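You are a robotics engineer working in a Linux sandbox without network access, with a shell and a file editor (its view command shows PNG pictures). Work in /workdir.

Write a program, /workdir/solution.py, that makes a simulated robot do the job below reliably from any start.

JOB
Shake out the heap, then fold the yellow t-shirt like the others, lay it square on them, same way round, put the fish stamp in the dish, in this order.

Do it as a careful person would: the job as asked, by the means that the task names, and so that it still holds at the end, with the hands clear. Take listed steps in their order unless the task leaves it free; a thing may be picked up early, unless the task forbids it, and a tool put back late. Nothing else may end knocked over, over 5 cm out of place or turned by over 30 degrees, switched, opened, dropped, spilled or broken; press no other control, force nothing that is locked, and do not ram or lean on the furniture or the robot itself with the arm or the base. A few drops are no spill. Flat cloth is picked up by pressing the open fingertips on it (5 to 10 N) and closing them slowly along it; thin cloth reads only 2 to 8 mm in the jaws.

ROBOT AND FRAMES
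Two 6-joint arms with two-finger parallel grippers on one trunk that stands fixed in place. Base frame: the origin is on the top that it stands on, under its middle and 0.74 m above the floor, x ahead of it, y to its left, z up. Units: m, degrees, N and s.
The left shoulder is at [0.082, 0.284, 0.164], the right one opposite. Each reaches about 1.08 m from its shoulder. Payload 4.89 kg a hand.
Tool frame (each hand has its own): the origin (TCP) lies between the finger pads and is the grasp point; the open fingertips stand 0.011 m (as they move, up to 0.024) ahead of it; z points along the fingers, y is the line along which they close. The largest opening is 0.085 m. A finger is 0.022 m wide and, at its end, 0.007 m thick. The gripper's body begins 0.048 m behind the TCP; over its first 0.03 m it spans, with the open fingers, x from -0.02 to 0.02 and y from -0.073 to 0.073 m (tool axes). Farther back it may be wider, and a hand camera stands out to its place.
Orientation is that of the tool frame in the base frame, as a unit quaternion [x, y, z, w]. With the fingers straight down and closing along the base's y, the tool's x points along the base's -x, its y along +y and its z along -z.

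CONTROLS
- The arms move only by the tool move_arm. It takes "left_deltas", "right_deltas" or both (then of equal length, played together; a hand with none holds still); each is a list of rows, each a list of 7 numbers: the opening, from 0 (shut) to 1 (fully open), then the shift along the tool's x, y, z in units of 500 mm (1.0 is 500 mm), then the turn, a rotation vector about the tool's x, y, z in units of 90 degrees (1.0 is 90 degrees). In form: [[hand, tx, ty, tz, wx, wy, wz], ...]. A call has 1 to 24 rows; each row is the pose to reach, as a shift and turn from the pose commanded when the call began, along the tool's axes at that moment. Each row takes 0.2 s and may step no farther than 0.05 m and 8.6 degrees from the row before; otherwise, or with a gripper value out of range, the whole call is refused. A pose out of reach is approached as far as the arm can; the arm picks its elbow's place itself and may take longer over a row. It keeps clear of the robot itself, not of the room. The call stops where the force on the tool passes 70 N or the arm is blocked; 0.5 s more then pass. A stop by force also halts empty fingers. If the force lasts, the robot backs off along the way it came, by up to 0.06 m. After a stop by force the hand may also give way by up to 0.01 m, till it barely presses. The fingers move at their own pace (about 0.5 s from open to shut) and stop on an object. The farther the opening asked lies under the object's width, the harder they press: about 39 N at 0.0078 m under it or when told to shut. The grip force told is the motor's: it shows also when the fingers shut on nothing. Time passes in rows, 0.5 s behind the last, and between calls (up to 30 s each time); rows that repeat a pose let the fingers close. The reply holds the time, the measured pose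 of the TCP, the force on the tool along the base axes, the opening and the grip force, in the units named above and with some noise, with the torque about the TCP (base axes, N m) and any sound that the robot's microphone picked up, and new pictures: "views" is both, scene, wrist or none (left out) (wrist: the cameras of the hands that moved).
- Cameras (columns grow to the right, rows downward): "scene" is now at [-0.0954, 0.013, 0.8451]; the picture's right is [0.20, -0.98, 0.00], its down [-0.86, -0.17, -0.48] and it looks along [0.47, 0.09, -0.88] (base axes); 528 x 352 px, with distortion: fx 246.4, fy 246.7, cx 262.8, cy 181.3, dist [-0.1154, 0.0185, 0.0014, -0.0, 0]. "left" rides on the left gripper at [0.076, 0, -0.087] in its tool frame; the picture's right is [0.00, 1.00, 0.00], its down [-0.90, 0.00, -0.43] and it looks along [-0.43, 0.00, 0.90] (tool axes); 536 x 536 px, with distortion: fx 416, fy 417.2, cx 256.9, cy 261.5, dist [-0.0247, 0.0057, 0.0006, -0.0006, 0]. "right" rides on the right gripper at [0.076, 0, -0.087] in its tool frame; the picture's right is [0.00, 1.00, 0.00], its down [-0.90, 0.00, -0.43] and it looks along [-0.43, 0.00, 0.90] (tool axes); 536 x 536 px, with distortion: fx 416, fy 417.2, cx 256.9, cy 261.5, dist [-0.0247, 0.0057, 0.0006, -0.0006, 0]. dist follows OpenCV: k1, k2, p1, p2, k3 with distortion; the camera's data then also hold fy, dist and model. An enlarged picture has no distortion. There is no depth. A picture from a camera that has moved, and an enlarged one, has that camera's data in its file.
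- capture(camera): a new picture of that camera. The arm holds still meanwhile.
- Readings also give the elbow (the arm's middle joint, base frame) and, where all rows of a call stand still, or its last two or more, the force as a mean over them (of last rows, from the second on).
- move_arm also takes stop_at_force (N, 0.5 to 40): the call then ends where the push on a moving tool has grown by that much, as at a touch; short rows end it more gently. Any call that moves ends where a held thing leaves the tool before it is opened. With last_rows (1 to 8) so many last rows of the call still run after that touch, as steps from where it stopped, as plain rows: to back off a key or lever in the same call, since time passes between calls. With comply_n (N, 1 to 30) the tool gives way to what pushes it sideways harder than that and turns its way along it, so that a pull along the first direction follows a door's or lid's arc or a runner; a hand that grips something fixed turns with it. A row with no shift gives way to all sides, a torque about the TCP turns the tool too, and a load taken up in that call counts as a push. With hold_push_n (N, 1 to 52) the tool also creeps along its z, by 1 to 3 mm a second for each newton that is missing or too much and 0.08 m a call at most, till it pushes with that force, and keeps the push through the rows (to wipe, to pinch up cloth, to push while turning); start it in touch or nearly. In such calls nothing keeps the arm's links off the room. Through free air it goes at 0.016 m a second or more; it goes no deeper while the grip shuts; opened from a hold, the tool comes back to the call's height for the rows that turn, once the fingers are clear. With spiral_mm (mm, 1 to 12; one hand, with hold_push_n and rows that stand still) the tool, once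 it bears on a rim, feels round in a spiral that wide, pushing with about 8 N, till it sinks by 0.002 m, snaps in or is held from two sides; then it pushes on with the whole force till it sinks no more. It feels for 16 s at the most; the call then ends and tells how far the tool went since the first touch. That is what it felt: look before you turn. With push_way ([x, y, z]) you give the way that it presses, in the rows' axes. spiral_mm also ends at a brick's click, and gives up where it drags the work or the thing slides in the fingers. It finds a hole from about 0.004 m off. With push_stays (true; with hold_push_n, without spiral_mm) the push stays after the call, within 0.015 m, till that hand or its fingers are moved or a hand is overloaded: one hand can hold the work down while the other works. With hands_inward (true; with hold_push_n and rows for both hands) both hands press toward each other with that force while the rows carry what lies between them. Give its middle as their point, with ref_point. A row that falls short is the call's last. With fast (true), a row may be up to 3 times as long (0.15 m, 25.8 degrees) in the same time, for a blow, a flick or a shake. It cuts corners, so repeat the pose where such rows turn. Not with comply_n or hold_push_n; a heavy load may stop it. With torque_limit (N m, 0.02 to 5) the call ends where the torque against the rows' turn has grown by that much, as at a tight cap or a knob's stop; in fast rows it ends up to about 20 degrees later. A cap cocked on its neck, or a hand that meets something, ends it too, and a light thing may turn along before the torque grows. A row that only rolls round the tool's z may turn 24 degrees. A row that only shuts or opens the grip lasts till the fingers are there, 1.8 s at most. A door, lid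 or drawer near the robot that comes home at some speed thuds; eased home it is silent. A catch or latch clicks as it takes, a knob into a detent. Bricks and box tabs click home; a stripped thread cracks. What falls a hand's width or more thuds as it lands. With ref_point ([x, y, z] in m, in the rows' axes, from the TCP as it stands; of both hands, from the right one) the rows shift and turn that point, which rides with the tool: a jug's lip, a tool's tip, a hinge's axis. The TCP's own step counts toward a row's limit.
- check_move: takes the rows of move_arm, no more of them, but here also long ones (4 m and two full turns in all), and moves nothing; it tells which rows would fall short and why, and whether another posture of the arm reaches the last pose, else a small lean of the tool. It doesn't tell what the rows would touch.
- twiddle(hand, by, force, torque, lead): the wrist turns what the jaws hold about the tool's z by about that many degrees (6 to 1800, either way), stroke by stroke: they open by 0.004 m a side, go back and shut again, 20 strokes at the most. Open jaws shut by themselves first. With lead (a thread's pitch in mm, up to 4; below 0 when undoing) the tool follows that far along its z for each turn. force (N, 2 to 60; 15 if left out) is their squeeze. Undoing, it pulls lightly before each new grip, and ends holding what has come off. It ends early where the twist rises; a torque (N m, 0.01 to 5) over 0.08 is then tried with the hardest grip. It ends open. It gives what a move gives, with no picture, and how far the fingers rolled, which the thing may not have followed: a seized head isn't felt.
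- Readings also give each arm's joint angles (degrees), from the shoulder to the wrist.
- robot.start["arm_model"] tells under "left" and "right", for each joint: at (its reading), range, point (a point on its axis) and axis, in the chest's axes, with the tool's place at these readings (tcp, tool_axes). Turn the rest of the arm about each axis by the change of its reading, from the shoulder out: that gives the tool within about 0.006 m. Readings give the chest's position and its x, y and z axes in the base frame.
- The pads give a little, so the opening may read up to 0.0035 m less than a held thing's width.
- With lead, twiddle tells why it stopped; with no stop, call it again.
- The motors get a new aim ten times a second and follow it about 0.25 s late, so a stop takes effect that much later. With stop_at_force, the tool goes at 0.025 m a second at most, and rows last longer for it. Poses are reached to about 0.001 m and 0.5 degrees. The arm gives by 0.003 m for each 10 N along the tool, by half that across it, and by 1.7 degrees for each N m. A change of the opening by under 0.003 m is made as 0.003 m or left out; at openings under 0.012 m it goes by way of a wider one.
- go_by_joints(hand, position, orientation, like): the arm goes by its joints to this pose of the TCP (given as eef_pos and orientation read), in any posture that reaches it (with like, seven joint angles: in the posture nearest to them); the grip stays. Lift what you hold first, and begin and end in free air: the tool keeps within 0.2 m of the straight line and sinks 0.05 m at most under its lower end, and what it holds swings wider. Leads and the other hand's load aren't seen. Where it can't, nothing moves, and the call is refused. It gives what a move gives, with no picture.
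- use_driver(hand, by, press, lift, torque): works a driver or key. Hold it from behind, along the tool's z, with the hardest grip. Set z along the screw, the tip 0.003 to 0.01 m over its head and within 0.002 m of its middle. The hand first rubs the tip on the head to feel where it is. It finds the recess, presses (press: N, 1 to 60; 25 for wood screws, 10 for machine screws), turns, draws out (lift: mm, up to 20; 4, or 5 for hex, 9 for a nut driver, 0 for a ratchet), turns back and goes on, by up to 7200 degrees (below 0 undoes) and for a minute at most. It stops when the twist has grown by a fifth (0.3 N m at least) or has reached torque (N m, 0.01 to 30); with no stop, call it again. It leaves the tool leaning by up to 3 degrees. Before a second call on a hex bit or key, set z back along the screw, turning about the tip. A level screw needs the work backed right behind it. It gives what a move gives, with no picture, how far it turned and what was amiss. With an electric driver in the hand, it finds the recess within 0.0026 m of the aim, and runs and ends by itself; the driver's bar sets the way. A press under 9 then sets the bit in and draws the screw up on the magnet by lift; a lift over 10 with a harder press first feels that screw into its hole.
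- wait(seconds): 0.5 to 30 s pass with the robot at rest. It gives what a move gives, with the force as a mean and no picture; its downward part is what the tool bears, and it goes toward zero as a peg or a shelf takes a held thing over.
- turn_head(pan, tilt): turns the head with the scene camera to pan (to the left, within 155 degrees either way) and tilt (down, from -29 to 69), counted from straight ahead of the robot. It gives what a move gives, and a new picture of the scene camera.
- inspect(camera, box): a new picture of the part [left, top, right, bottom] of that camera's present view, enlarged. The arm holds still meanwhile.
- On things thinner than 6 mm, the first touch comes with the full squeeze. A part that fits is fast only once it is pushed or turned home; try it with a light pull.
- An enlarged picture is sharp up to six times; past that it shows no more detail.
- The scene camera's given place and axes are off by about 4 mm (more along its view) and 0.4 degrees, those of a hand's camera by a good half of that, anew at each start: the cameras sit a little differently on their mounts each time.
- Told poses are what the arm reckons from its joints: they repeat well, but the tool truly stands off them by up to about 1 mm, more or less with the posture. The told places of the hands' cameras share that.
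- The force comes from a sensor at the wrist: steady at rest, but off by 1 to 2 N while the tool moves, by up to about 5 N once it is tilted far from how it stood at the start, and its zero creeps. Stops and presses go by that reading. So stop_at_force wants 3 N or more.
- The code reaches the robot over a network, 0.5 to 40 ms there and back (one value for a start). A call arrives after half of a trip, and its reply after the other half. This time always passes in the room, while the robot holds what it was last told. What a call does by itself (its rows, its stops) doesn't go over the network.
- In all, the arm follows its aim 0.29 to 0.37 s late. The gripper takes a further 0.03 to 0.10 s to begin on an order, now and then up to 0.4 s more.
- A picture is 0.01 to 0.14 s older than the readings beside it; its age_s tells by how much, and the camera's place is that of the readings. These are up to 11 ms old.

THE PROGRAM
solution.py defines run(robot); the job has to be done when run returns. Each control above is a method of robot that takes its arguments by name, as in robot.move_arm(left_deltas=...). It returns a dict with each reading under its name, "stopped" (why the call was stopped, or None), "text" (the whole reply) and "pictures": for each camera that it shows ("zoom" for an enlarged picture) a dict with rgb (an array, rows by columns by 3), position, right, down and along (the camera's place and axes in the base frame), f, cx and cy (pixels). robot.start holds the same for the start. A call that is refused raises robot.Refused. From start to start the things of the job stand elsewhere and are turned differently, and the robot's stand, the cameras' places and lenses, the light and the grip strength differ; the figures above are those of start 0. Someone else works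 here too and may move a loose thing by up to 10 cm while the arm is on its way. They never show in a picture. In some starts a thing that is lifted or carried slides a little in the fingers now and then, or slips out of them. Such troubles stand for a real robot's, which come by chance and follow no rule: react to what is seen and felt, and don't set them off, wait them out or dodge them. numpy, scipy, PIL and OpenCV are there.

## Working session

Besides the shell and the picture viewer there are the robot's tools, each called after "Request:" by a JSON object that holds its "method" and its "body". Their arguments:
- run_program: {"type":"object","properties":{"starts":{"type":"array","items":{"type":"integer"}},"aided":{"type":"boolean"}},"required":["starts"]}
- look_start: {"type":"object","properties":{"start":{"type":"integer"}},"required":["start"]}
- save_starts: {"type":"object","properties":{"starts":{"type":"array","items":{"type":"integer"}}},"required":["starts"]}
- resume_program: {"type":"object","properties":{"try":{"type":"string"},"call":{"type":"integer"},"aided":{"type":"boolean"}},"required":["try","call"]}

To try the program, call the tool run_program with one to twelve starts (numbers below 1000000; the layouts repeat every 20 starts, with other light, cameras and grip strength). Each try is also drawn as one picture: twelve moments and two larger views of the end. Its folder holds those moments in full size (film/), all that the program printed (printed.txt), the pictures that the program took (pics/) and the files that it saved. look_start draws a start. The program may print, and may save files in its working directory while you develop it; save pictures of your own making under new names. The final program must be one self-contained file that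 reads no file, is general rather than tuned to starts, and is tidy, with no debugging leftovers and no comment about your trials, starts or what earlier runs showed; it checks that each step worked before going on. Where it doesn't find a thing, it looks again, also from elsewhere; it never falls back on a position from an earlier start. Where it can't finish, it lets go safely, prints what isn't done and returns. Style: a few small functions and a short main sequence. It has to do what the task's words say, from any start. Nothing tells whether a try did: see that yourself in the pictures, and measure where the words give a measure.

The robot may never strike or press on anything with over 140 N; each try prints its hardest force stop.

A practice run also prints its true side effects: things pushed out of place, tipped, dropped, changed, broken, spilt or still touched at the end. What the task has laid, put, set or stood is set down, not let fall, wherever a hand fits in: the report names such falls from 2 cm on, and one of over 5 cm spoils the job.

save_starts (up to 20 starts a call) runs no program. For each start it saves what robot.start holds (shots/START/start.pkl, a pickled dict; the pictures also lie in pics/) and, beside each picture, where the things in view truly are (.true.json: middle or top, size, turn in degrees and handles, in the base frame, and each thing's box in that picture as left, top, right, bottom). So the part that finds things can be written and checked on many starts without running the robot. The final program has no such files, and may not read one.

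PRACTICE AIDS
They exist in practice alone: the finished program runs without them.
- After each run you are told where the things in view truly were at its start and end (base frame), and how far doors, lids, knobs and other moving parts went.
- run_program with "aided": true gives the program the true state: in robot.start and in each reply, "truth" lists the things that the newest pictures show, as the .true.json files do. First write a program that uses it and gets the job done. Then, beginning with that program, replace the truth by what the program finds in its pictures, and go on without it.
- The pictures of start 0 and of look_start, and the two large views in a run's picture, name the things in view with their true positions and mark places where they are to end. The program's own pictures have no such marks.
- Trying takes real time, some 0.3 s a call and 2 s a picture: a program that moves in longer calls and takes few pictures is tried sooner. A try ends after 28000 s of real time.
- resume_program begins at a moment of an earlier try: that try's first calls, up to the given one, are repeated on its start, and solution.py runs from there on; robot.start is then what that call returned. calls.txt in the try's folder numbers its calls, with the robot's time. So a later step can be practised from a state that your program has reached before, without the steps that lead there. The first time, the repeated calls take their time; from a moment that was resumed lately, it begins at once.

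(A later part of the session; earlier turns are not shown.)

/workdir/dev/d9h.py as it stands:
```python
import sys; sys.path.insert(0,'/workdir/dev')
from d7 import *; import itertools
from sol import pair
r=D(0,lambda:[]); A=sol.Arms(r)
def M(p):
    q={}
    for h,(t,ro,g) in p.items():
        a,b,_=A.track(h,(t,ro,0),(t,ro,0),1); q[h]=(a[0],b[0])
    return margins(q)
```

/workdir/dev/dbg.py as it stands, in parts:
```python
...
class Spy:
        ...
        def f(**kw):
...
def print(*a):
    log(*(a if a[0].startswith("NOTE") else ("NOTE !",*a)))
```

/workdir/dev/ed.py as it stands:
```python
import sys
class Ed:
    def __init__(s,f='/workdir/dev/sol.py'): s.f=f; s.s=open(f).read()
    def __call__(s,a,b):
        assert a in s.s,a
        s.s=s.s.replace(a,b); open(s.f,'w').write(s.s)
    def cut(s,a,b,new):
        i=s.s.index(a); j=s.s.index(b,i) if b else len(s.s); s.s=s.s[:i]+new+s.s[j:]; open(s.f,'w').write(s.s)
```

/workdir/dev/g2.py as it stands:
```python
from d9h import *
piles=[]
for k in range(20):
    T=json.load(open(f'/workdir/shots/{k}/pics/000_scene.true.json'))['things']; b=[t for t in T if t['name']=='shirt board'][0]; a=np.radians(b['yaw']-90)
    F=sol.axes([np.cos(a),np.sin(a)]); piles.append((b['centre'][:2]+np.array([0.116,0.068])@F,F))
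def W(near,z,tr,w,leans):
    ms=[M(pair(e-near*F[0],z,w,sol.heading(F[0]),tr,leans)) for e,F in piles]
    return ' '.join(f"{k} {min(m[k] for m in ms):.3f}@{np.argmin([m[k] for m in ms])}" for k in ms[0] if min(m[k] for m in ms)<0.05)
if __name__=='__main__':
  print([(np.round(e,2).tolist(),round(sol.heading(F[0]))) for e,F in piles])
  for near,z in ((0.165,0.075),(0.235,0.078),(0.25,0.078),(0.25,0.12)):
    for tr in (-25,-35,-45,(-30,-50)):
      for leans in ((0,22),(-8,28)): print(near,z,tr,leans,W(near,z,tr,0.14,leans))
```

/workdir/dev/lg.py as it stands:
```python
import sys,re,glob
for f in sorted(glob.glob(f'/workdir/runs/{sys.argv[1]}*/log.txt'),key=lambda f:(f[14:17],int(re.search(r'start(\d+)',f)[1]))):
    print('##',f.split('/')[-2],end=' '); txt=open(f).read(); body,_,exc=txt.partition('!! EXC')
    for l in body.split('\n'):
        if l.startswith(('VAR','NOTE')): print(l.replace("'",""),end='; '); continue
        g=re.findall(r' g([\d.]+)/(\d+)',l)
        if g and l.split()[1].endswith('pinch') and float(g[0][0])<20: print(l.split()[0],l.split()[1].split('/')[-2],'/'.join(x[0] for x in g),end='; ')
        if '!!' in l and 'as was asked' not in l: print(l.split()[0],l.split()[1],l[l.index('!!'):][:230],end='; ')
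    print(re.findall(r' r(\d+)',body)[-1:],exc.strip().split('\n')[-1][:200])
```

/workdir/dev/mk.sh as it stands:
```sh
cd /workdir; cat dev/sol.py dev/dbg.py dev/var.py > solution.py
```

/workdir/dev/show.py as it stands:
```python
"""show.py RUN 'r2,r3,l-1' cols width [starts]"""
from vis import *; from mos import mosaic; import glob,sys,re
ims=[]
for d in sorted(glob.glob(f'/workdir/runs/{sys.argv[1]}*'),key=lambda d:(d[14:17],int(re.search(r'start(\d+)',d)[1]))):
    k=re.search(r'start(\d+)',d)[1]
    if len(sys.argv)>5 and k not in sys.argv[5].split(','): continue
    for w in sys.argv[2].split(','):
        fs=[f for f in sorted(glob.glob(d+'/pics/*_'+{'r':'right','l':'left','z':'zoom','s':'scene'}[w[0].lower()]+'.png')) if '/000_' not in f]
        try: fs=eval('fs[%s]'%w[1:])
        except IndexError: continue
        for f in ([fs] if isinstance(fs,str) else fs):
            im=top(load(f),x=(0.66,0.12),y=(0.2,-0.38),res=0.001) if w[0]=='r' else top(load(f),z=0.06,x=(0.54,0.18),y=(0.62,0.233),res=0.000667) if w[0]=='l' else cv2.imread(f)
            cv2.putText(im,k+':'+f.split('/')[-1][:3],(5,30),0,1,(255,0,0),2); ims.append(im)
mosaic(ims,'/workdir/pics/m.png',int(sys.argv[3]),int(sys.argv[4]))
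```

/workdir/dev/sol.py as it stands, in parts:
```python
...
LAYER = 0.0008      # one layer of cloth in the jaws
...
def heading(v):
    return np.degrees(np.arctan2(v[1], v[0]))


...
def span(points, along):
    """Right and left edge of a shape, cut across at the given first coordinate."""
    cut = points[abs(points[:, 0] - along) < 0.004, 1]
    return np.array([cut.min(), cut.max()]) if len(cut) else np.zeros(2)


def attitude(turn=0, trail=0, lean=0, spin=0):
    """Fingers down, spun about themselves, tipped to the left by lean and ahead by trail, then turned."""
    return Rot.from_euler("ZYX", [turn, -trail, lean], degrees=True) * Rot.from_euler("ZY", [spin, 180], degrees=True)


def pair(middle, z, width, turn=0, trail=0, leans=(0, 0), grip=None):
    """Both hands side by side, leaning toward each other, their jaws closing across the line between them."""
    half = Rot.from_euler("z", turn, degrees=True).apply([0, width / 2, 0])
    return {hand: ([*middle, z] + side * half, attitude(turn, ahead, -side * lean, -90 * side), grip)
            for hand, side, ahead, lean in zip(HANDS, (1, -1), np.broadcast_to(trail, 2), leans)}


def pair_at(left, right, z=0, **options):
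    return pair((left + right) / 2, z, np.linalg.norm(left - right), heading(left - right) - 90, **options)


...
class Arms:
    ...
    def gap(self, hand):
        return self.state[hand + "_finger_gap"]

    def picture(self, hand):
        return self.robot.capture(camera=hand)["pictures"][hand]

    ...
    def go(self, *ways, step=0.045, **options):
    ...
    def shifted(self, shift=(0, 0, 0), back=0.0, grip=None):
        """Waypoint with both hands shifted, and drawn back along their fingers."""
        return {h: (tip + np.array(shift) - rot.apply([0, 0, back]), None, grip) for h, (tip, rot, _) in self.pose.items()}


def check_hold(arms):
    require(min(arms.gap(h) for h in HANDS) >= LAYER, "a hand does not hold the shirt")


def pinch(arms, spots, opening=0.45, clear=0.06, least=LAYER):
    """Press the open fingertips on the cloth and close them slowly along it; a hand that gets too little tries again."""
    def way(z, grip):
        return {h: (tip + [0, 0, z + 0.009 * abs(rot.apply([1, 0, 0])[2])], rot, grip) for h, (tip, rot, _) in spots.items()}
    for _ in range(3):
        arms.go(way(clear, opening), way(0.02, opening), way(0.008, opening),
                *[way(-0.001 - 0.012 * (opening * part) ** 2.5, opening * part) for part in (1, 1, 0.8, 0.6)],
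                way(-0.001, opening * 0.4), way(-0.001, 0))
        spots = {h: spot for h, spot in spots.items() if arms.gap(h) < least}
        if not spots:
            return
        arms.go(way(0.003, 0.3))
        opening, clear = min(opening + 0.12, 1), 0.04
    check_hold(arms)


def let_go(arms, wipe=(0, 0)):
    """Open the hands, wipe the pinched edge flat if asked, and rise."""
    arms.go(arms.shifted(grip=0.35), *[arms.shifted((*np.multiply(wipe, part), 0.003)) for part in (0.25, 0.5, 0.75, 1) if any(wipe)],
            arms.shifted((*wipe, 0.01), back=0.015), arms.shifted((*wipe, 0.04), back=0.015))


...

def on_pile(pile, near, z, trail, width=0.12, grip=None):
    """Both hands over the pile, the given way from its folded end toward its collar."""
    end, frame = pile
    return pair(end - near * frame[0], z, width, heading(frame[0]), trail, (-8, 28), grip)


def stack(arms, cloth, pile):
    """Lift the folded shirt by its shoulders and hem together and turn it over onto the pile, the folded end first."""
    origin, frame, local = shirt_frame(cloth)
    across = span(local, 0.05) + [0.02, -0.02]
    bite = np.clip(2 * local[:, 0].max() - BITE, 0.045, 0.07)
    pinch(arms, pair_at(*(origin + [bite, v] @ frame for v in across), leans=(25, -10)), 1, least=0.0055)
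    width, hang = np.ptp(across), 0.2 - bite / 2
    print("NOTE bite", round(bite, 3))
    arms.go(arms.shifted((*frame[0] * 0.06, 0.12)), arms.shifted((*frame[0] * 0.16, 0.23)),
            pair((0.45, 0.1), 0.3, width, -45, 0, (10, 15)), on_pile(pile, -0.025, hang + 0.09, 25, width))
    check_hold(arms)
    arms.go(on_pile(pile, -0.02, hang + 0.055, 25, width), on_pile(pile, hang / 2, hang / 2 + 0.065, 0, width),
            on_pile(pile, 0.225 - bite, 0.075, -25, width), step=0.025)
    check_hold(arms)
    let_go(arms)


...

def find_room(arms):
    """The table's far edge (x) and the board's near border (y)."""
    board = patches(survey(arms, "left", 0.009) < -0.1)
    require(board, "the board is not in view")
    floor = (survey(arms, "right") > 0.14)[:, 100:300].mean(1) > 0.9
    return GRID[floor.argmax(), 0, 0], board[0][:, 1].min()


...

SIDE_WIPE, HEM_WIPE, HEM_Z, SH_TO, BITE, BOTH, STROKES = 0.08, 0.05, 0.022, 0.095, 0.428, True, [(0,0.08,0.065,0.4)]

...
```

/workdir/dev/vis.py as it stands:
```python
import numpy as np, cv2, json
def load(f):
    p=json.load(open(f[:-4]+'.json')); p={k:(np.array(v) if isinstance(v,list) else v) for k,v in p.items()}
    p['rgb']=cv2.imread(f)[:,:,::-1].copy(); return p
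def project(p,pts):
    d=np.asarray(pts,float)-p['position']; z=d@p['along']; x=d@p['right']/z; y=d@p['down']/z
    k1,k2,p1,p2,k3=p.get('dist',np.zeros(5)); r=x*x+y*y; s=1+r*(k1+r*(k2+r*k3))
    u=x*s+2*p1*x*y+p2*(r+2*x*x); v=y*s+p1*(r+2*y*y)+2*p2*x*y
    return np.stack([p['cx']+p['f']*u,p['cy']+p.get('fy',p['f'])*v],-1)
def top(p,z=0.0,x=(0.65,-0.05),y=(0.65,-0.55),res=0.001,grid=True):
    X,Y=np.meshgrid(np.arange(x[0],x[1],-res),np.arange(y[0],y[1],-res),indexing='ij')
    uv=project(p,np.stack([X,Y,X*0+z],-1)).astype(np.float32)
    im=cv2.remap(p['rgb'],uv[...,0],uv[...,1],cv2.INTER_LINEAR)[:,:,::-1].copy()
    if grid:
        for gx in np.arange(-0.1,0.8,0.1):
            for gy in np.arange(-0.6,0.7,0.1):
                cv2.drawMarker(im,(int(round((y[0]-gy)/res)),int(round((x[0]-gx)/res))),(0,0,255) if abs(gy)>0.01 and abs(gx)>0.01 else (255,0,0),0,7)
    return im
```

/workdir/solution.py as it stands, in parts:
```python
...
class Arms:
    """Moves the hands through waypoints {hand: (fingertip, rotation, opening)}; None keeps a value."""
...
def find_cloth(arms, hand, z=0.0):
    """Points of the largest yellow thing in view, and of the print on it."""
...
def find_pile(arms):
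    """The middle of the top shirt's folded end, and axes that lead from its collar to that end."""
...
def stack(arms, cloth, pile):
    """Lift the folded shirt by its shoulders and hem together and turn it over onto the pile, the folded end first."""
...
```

View /workdir/pics/m.png

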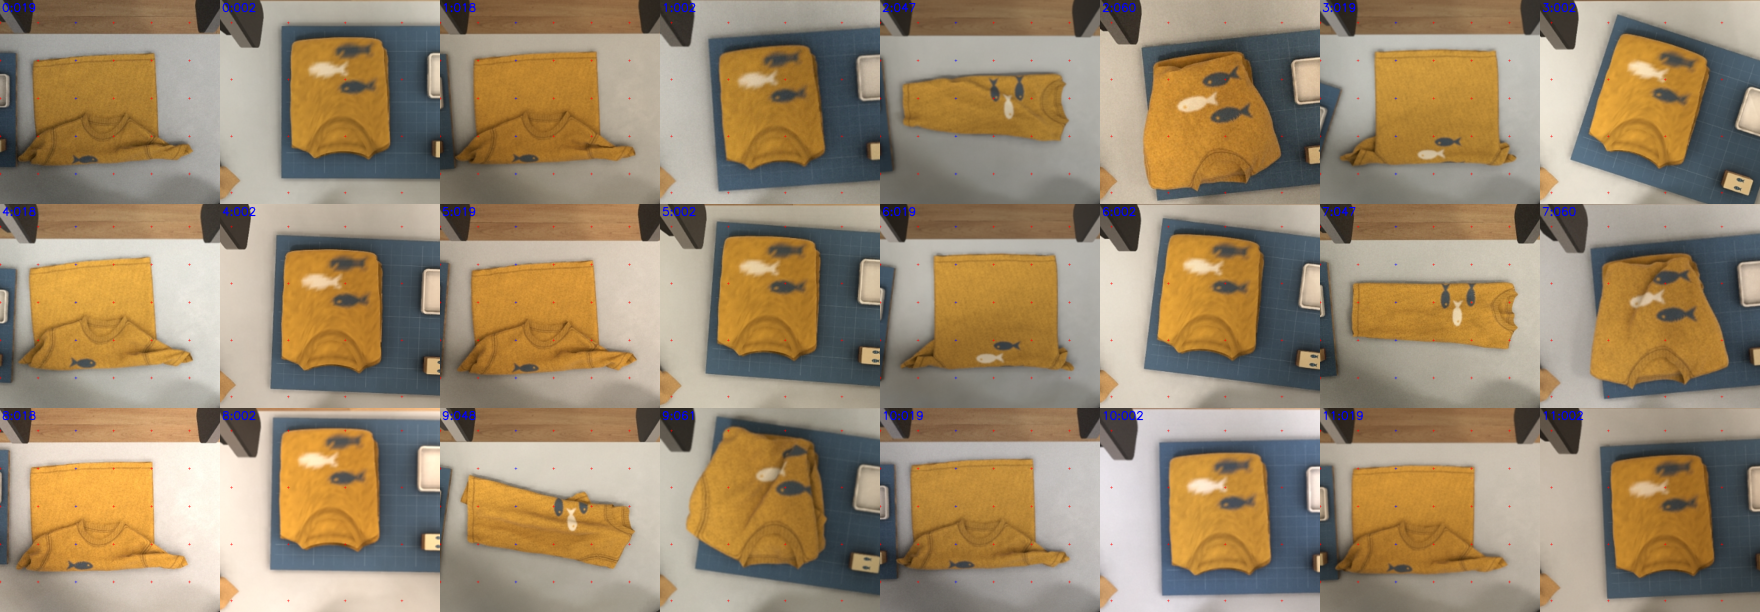

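```bash
cd /workdir; sed -n 176,205p runs/007_start0/solution.py | cut -c1-220; python3 dev/show.py '007' 'Z-2,Z-1' 8 220
```

```text
    for side in (1,-1):
        o=side*n; L=hem-0.012*a+0.094*o; R=neck+0.015*a+0.094*o
        ln=(0,0) if side>0 else (0,-32)
        pinch2(b,hold(L,R,ln),g0=0.4); rep(b,"side")
        at=lambda d,z,tr=0,**k: hold(L-d*o+z*Z,R-d*o+z*Z,ln,tr,**k)
        b.go(at(0.4*back,0.7*H),at(back,H),at(back,H),views="scene")
        b.go(at(0.045,0.055),at(0.0,0.03),step=0.02)
        letgo(b); scene_zoom(b,TABLE); rep(b,"T")
    t=b.truth(); neck=xy(t["neck"]); m=neck+0.222*a
    ln=(22,33)
    pinch2(b,hold(m-0.078*n,m+0.078*n,ln),g0=[0.5,0.7][v//6%2],press=-0.002); rep(b,"cross")
    w=0.156
    e=Rot.from_euler("z",yaw,degrees=True).apply([1,0,0]); far=pile+0.11*e
    P=lambda d,z,tr,**k: pair(*(far-d*e)[:2],z,w,yaw,tr,lean=ln,**k)
    b.go({h:(b.pos[h]+[0,0,0.3],None,None) for h in HANDS},views="scene")
    b.go(pair(0.45,0.15,0.34,w,-20,-20,lean=ln),P(0.2,0.33,-45),P(0.25,0.3,-50),views="scene"); rep(b,"over")
    b.go(P(0.13,0.18,-30),P(0.04,0.1,-10),P(0,0.085,0),step=0.025,views="scene"); rep(b,"down")
    Q={h:b.pos[h].copy() for h in HANDS}
    b.go({h:(None,None,0.3) for h in HANDS},{h:(Q[h]+0.1*Z,None,None) for h in HANDS},{"left":([0.55,0.5,0.35],None,None),"right":([0.5,0,0.3],None,None)})
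    scene_zoom(b,[[x,y,0.05] for x in (0.18,0.58) for y in (0.2,0.62)]); rep(b,"end")
```

View /workdir/pics/m.png

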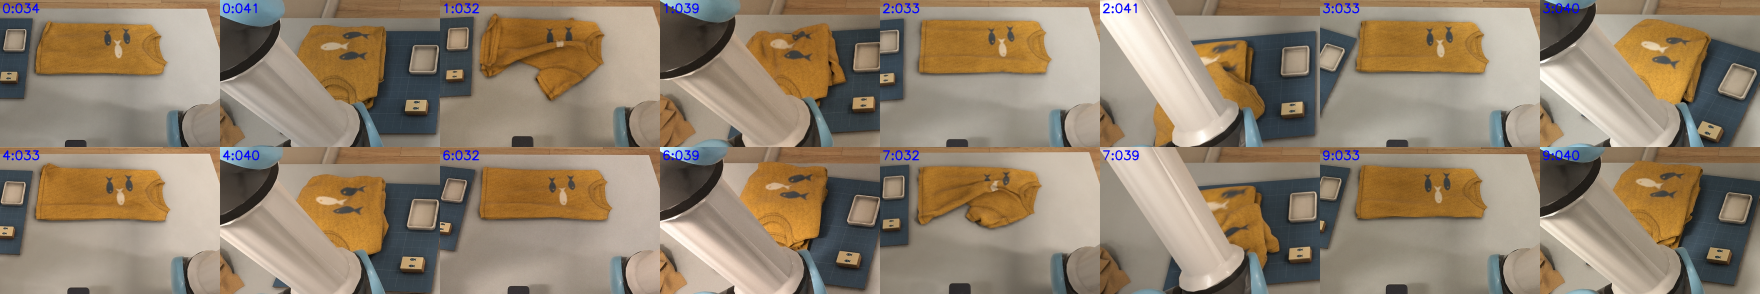

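```bash
cd /workdir/dev; python3 - <<'E'
from ed import *; rep=Ed()
rep('leans=(0, 0), grip=None):','leans=(0, 0), grip=None, splay=0):')
rep('-side * lean, -90 * side), grip)','-side * lean, (splay - 90) * side), grip)')
rep.cut('def pinch','def let_go','''def pinch(arms, spots, opening=0.45, clear=0.06, least=LAYER, sweep=0):
    """Press the open fingertips on the cloth and close them slowly along it; a hand that gets too little tries again.

    With sweep 1 the rear fingers stand still, while the front ones gather the edge."""
    def way(z, grip):
        ahead = {"left": sweep * 0.0425 * (max(grip, 0.2) - 0.2)}
        ahead["right"] = -ahead["left"]
        return {h: (tip + rot.apply([0, ahead[h], 0]) * [1, 1, 0] + [0, 0, z + 0.009 * abs(rot.apply([1, 0, 0])[2])], rot, grip)
                for h, (tip, rot, _) in spots.items()}
    for _ in range(3):
        arms.go(way(clear, opening), way(0.02, opening), way(0.008, opening),
                *[way(-0.001 - 0.012 * (opening * part) ** 2.5, opening * part) for part in (1, 1, 0.8, 0.6)],
                way(-0.001, opening * 0.4), *[way(-0.001, 0.2)] * (opening > 0.55), way(-0.001, 0))
        spots = {h: spot for h, spot in spots.items() if arms.gap(h) < least}
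        if not spots:
            return
        arms.go(way(0.003, 0.3))
        opening, clear = min(opening + 0.12, 1), 0.04
    check_hold(arms)


''')
rep('width=0.12, grip=None):','width):'); rep('trail, (-8, 28), grip)','trail, LEANS, splay=-SPLAY * np.clip(near / 0.17, 0, 1))')
rep.cut('    across = span(local, 0.05) + [0.02, -0.02]','def find_room','''    across = span(local, 0.05) + [INSET, -INSET]
    pinch(arms, pair_at(*(origin + [BITE, v] @ frame for v in across), trail=TILT, leans=(25, -10), splay=SPLAY), OPEN, least=0.0055, sweep=SWEEP)
    width, hang = np.ptp(across), local[:, 0].max() - BITE - 0.008
    arms.go(arms.shifted((*frame[0] * 0.06, 0.12)), arms.shifted((*frame[0] * 0.16, 0.23)),
            pair((0.45, 0.1), 0.3, width, -45, 0, (10, 15)), on_pile(pile, -0.025, hang + 0.09, 25, width))
    check_hold(arms)
    arms.go(on_pile(pile, -0.02, hang + 0.055, 25, width), on_pile(pile, hang / 2, hang / 2 + 0.065, max(TRAIL, 0), width),
            on_pile(pile, 0.215 - BITE, DROP, TRAIL, width), step=0.025)
    check_hold(arms)
    arms.picture("left"); arms.picture("right")
    let_go(arms)


def smooth(arms, pile):
    """Hold the shirt down with the right hand and stroke its collar and shoulders flat with the left."""
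    end, frame = pile

    def hand(name, near, across, z, grip=None):
        rot = attitude(heading(frame[0]), -20, -25) if name == "left" else attitude(heading(frame[0]), -50)
        return {name: ([*(end + [-near, across] @ frame), z], rot, grip)}
    arms.go({**hand("left", 0.13, 0, 0.16, 0.3), **hand("right", 0.04, 0, 0.16, 1)})
    arms.go(hand("right", 0.04, 0, 0.1))
    arms.go(hand("right", 0.04, 0, 0.05), stop_at_force=6)
    for across in (0, 0.06, -0.06):
        arms.go(*[hand("left", near, across, z) for near, z in ((0.11, 0.125), (0.11, 0.088), (0.17, 0.08), (0.245, 0.07), (0.245, 0.125))], step=0.025)
    arms.go(hand("right", 0.04, 0, 0.16))


''')
rep.cut('SIDE_WIPE, HEM_WIPE,','\n\ndef run','''SIDE_WIPE, HEM_WIPE, HEM_Z, SH_TO = 0, 0.05, 0.02, 0.06
INSET, BITE, TILT, SPLAY, OPEN, SWEEP, LEANS, TRAIL, DROP = 0.02, 0.048, -8, 0, 0.6, 1, (0, 28), -28, 0.07
''')
E
python3 - <<'E'
import sys; sys.path.insert(0,'/workdir/dev')
from g2 import *
from sol import attitude
p=pair((0,0),0,0.1,splay=45); print({h:p[h][1].apply([0,1,0]).round(2) for h in p})
P=[piles[k] for k in (2,3,8,12,14,18,19)]
def S(f,lim=0.04):
    ms=[M(f(e,F)) for e,F in P]
    return ' '.join(f"{k} {min(m[k] for m in ms):.3f}" for k in ms[0] if min(m[k] for m in ms)<lim)
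for leans in ((0,28),(30,40),(45,50),(60,60)):
  for tr in (-28,-15,0,20,45):
    print(leans,tr,S(lambda e,F:pair(e-0.17*F[0],0.07,0.15,sol.heading(F[0]),tr,leans)),'|',S(lambda e,F:pair(e-0.17*F[0],0.07,0.15,sol.heading(F[0]),tr,leans,splay=-45)))
for L in ((-20,-25),(-20,0),(-25,-15)):
 for R in ((-50,0),(-55,20),(-30,45),(-15,50)):
  print(L,R,[S(lambda e,F:{"left":(np.array([*(e+[-n,a]@F),z]),attitude(sol.heading(F[0]),*L),1),"right":(np.array([*(e+[-0.04,0]@F),0.065]),attitude(sol.heading(F[0]),*R),1)}) for n,a,z in ((0.11,0,0.088),(0.11,-0.06,0.088),(0.245,0.06,0.125))])
E
```

```text
{'left': array([ 0.71,  0.71, -0.  ]), 'right': array([-0.71,  0.71,  0.  ])}
(0, 28) -28  | j6 -0.006
(0, 28) -15 arms 0.009 | arms 0.012 j6 -0.005
(0, 28) 0 arms -0.023 mast 0.026 | arms -0.020 mast 0.026 j6 -0.004
(0, 28) 20 arms -0.064 mast 0.006 j6 0.017 | arms -0.064 mast 0.006 j6 -0.006
(0, 28) 45 arms -0.020 own 0.000 mast -0.024 j6 -0.004 | arms -0.032 own 0.009 mast -0.024 j6 -0.004
(30, 40) -28 arms 0.005 | arms 0.009 j6 -0.008
(30, 40) -15 arms -0.023 | arms -0.010 j6 -0.002
(30, 40) 0 arms -0.045 mast 0.026 j6 0.018 | arms -0.023 mast 0.026 j6 0.024
(30, 40) 20 arms -0.040 mast 0.005 j6 -0.009 | arms -0.040 mast 0.005
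(30, 40) 45 arms -0.007 own -0.016 mast -0.029 j6 0.034 | arms -0.027 own -0.031 mast -0.029
(45, 50) -28 arms -0.009 | arms 0.003 j6 -0.009
(45, 50) -15 arms -0.026 mast 0.037 j6 0.039 | arms -0.005 mast 0.037 j6 0.014
(45, 50) 0 arms -0.036 mast 0.021 j6 0.010 | arms -0.018 mast 0.021
(45, 50) 20 arms -0.026 own 0.040 mast -0.002 j6 -0.006 | arms -0.026 own 0.032 mast -0.002
(45, 50) 45 arms -0.005 own 0.010 mast -0.036 | arms -0.028 own -0.015 mast -0.036
(60, 60) -28 arms -0.012 table 0.039 | arms 0.006 table 0.030 j6 0.003
(60, 60) -15 arms -0.021 mast 0.032 table 0.038 j6 0.032 | arms 0.004 mast 0.032 j6 0.026
(60, 60) 0 arms -0.024 mast 0.015 table 0.038 j6 0.003 | arms -0.007 mast 0.015
(60, 60) 20 arms -0.012 mast -0.007 table 0.038 j6 0.007 | arms -0.012 mast -0.007
(60, 60) 45 arms -0.001 own 0.034 mast -0.037 table 0.012 | arms -0.024 own 0.012 mast -0.037 table 0.012
(-20, -25) (-50, 0) ['reach -0.168 arms 0.027', 'reach -0.168 arms 0.002', 'reach -0.168 own 0.035']
(-20, -25) (-55, 20) ['reach -0.095', 'reach -0.095 arms 0.022', 'reach -0.095 own 0.035']
(-20, -25) (-30, 45) ['', 'arms -0.017', 'own 0.035']
(-20, -25) (-15, 50) ['arms 0.033', 'arms -0.002', 'own 0.035']
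(-20, 0) (-50, 0) ['reach -0.168 arms 0.002', 'reach -0.168 arms 0.025', 'reach -0.168']
(-20, 0) (-55, 20) ['reach -0.095 arms 0.021', 'reach -0.095 arms 0.012', 'reach -0.095']
(-20, 0) (-30, 45) ['arms -0.001', 'arms -0.037', '']
(-20, 0) (-15, 50) ['arms 0.009', 'arms -0.034', '']
(-25, -15) (-50, 0) ['reach -0.168 arms 0.002', 'reach -0.168 arms -0.009', 'reach -0.168']
(-25, -15) (-55, 20) ['reach -0.095 arms 0.034', 'reach -0.095 arms 0.001', 'reach -0.095']
(-25, -15) (-30, 45) ['arms 0.023', 'arms -0.036', '']
(-25, -15) (-15, 50) ['arms 0.016', 'arms -0.018', '']
```

```bash
cd /workdir; cat > dev/var.py <<'E'
def exp(robot):
    arms=Arms(robot)
    cloth=find_cloth(arms,"right",0.015)[0]; pile=find_pile(arms)
    stack(arms,cloth,pile)
    find_pile(arms)
def vary(v): return dict(main=exp,**Q)
Q={}
E
sh dev/mk.sh; echo 'Q=dict(BITE=0.048,OPEN=0.6,TILT=-8)' >> solution.py
```

```text
(no output)
```

Request:
{"method": "resume_program", "body": {"try": "014_start0", "call": 40, "aided": true}}

```text
start 0: the program ran to its end; ended at 164 s after 11 calls; force stops 0; side effects: none; picture: runs/018_start0/film.png
truly, at the start (base frame, m): yellow t-shirt middle [0.433, -0.096, 0.032], its own corners (two of the hem, then the upper outer ends) [[0.354, -0.1, 0.001], [0.426, -0.091, 0.001], [0.482, -0.194, 0.001], [0.378, -0.019, 0.001]], the middle of its top edge [0.517, -0.118, 0.005], 21% lying open; fish stamp middle [0.276, 0.21, 0.023], turned 90.0 degrees; dish top [0.416, 0.21, 0.013], turned 90.0 degrees; folded yellow t-shirt middle [0.371, 0.415, 0.04], turned 91.0 degrees; folded yellow t-shirt middle [0.361, 0.411, 0.019], turned 89.0 degrees; dish middle [0.416, 0.21, 0.017], turned 90.0 degrees; shirt board middle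 [0.366, 0.345, 0.005], turned 90.0 degrees
truly, at the end (base frame, m): yellow t-shirt middle [0.379, 0.408, 0.064], its own corners (two of the hem, then the upper outer ends) [[0.27, 0.386, 0.062], [0.281, 0.442, 0.075], [0.389, 0.447, 0.071], [0.391, 0.379, 0.069]], the middle of its top edge [0.282, 0.411, 0.06], 27% lying open; fish stamp middle [0.276, 0.21, 0.023], turned 90.0 degrees; dish top [0.416, 0.21, 0.013], turned 90.0 degrees; folded yellow t-shirt middle [0.371, 0.415, 0.04], turned 91.0 degrees; folded yellow t-shirt middle [0.361, 0.411, 0.019], turned 89.0 degrees; shirt board middle [0.366, 0.345, 0.005], turned 90.0 degrees; dish middle [0.416, 0.21, 0.017], turned 90.0 degrees
```

```bash
cd /workdir; python3 dev/lg.py 018; grep -v capture runs/018_start0/log.txt | cut -c1-300 | tail -7;  python3 dev/show.py 018 'L-2,R-1,l-1' 3 450
```

```text
## 018_start0 VAR -1 {BITE: 0.048, OPEN: 0.6, TILT: -8}; 4 stack 8.5/7.6; ['238'] 
VAR -1 {'BITE': 0.048, 'OPEN': 0.6, 'TILT': -8}
3 exp/stack/pinch  t141.7 r13 |[0.438, -0.2756, 0.0471] F[1.5, -0.5, -0.5] g51.1/0 |[0.2915, -0.2754, 0.0448] F[0.1, 0.4, -0.1] g51.1/0 TRUE [[0.335, -0.275, 0.005], [0.4, -0.278, 0.008], [0.399, -0.183, 0.018], [0.327, -0.169, 0.011]] [0.354, -0.292, 0.004] 0.27 0.037
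4 exp/stack/pinch  t148.8 r80 |[0.4388, -0.2605, 0.0302] F[-0.5, -2.3, 11.0] g8.5/7 |[0.2939, -0.2589, 0.0301] F[-0.3, -1.6, 22.3] g7.6/35 TRUE [[0.33, -0.265, 0.023], [0.403, -0.278, 0.02], [0.4, -0.189, 0.018], [0.328, -0.174, 0.011]] [0.351, -0.272, 0.013] 0.24 0.035
5 exp/stack  t154.9 r153 |[0.4991, 0.4822, 0.2765] F[-0.6, -1.7, 0.1] g5.2/37 |[0.4966, 0.3282, 0.272] F[-0.6, 1.7, -1.8] g5.9/28 TRUE [[0.5, 0.375, 0.28], [0.514, 0.45, 0.268], [0.498, 0.448, 0.167], [0.504, 0.379, 0.163]] [0.511, 0.399, 0.269] 0.08 0.282
6 exp/stack  t158.0 r204 |[0.3261, 0.4813, 0.0914] F[2.9, -2.5, 1.7] g5.2/37 |[0.3245, 0.328, 0.0896] F[0.9, 1.7, 1.8] g5.6/28 TRUE [[0.332, 0.376, 0.092], [0.33, 0.452, 0.081], [0.388, 0.448, 0.071], [0.389, 0.379, 0.069]] [0.332, 0.4, 0.081] 0.22 0.099
9 exp/stack/let_go  t160.5 r232 |[0.3322, 0.4812, 0.1443] F[1.0, -0.3, -0.5] g30.1/0 |[0.3301, 0.3219, 0.1402] F[-0.3, 0.8, 0.0] g29.5/0 TRUE [[0.27, 0.386, 0.062], [0.281, 0.442, 0.075], [0.389, 0.447, 0.071], [0.391, 0.379, 0.069]] [0.282, 0.411, 0.06] 0.27 0.093
10 exp/find_pile/find_cloth/survey  t164.0 r236 |[0.3678, 0.3799, 0.4224] F[0.6, -0.3, -0.7] g85.1/0 |[0.4265, -0.0996, 0.4933] F[0.2, 0.0, -0.2] g85.1/0 TRUE [[0.27, 0.386, 0.062], [0.281, 0.442, 0.075], [0.389, 0.447, 0.071], [0.391, 0.379, 0.069]] [0.282, 0.411, 0.06] 0.27 0.093
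```

View /workdir/pics/m.png

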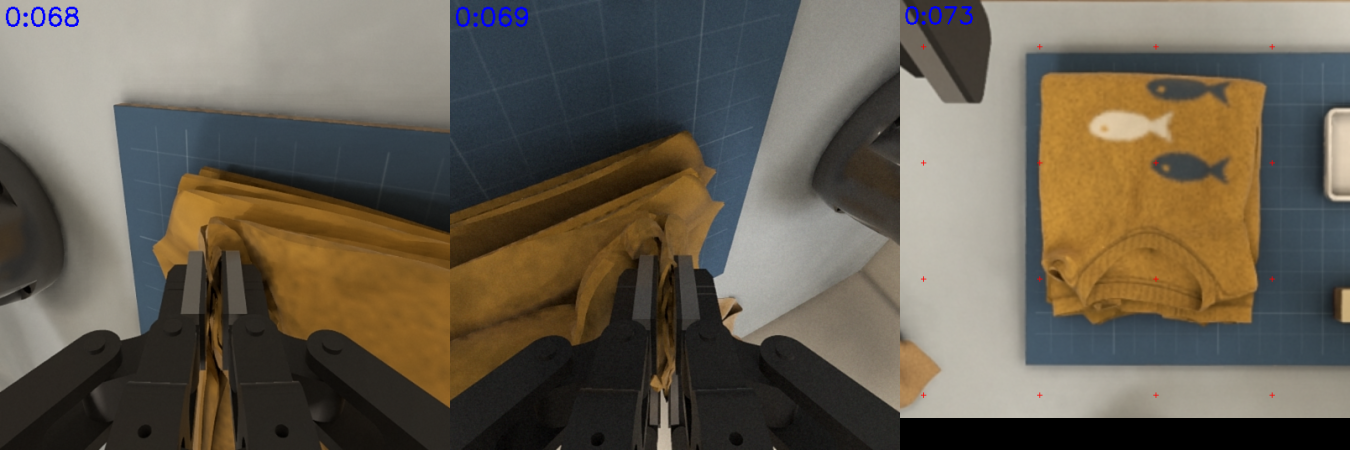

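```bash
cd /workdir; for d in 017_start14 011_start1; do sed -n 7,11p runs/$d/log.txt | sed 's/TRUE.*\] [0-9.]* [0-9.]*//' | cut -c1-330; done; for d in runs/017_* runs/014_*; do grep 'as was asked' $d/log.txt | head -1 | python3 -c "
import sys,re
l=sys.stdin.read(); m=re.findall(r'\|\[([^\]]*)\] F\[([^\]]*)\] g([\d.]+)',l)
if m: print('%.3f'%(eval(m[0][0])[1]-eval(m[1][0])[1]),eval(m[1][1])[1],m[0][2],m[1][2],end=' ; ')"; done
```

```text
6 shake_out/spread/pinch  t19.3 r352 |[0.3748, -0.0186, 0.0276] F[-2.0, -2.2, 12.9] g7.3/6 |[0.4819, -0.1918, 0.0275] F[1.9, 0.2, 10.0] g5.9/6 
7 shake_out/spread  t22.1 r419 |[0.5117, -0.0182, 0.3844] F[-0.1, -0.7, -0.7] g6.3/4 |[0.5119, -0.2136, 0.3836] F[0.3, -0.8, -0.2] g4.3/2 
8 shake_out/spread  t29.1 r562 |[0.5123, 0.1325, 0.3834] F[-0.1, 0.0, -0.6] g3.3/21 |[0.5121, -0.3643, 0.3836] F[0.7, 0.3, 0.0] g0.0/17  !! stopped in row 5 (right hand): the force on the tool changed by as much as was asked; the commanded pose now lies on the row's line, as far along as the tool got ["stopped in row 5 (right ha
9 shake_out/spread  t30.0 r576 |[0.5516, 0.122, 0.3852] F[0.2, 0.2, -0.9] g3.3/21 |[0.552, -0.3548, 0.3842] F[0.4, 0.0, -0.3] g0.0/17 
10 shake_out/spread/shake  t32.4 r604 |[0.5518, 0.1215, 0.3847] F[-0.1, -0.2, 0.0] g3.3/21 |[0.5519, -0.3541, 0.3843] F[0.4, -0.1, 0.4] g0.0/17 
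6 spread/pinch  t14.3 r159 |[0.3757, -0.0167, 0.0277] F[-2.3, -1.8, 12.8] g3.9/21 |[0.4781, -0.1956, 0.0272] F[2.1, 2.7, 12.8] g5.3/4 
7 spread  t16.9 r206 |[0.5139, 0.0051, 0.3842] F[0.2, 0.1, -1.0] g3.7/21 |[0.5131, -0.1921, 0.384] F[-0.5, -0.1, -0.6] g4.8/2 
8 spread  t23.1 r327 |[0.5142, 0.136, 0.3831] F[-0.9, 0.2, -0.9] g3.7/21 |[0.5139, -0.3237, 0.3832] F[-0.2, 0.2, 0.4] g0.0/17  !! stopped in row 4 (right hand): the force on the tool changed by as much as was asked; the commanded pose now lies on the row's line, as far along as the tool got ["stopped in row 4 (right hand): the f
9 spread  t23.9 r338 |[0.5536, 0.1262, 0.3848] F[-0.2, 0.4, -1.1] g3.7/20 |[0.5538, -0.3136, 0.3843] F[-0.1, -0.3, 0.1] g0.0/18 
10 spread/shake  t26.2 r368 |[0.5537, 0.1264, 0.385] F[-0.3, -0.4, -0.5] g3.7/21 |[0.5534, -0.3137, 0.3845] F[-0.1, 0.1, 0.5] g0.0/17 
0.499 2.5 3.2 3.2 ; 0.443 2.6 3.7 3.7 ; 0.495 1.5 2.5 2.5 ; 0.448 1.7 3.6 2.9 ; 0.497 0.3 3.3 0.0 ; 0.456 2.4 3.6 4.0 ; 0.451 1.9 3.2 3.5 ; 0.496 2.4 2.8 3.2 ; 0.446 2.2 2.9 3.2 ; 0.445 2.0 4.8 2.9 ; 0.449 2.3 4.3 4.3 ; 0.444 2.6 2.9 4.1 ; 0.493 1.9 2.9 2.9 ; 0.453 1.7 3.2 3.7 ; 0.456 2.3 3.5 3.2 ; 0.440 1.6 3.0 3.3 ; 0.445 2.0 6.1 2.6 ; 0.507 2.4 4.1 2.0 ; 0.444 0.2 2.8 2.8 ; 0.452 2.1 3.2 3.5 ; 
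```

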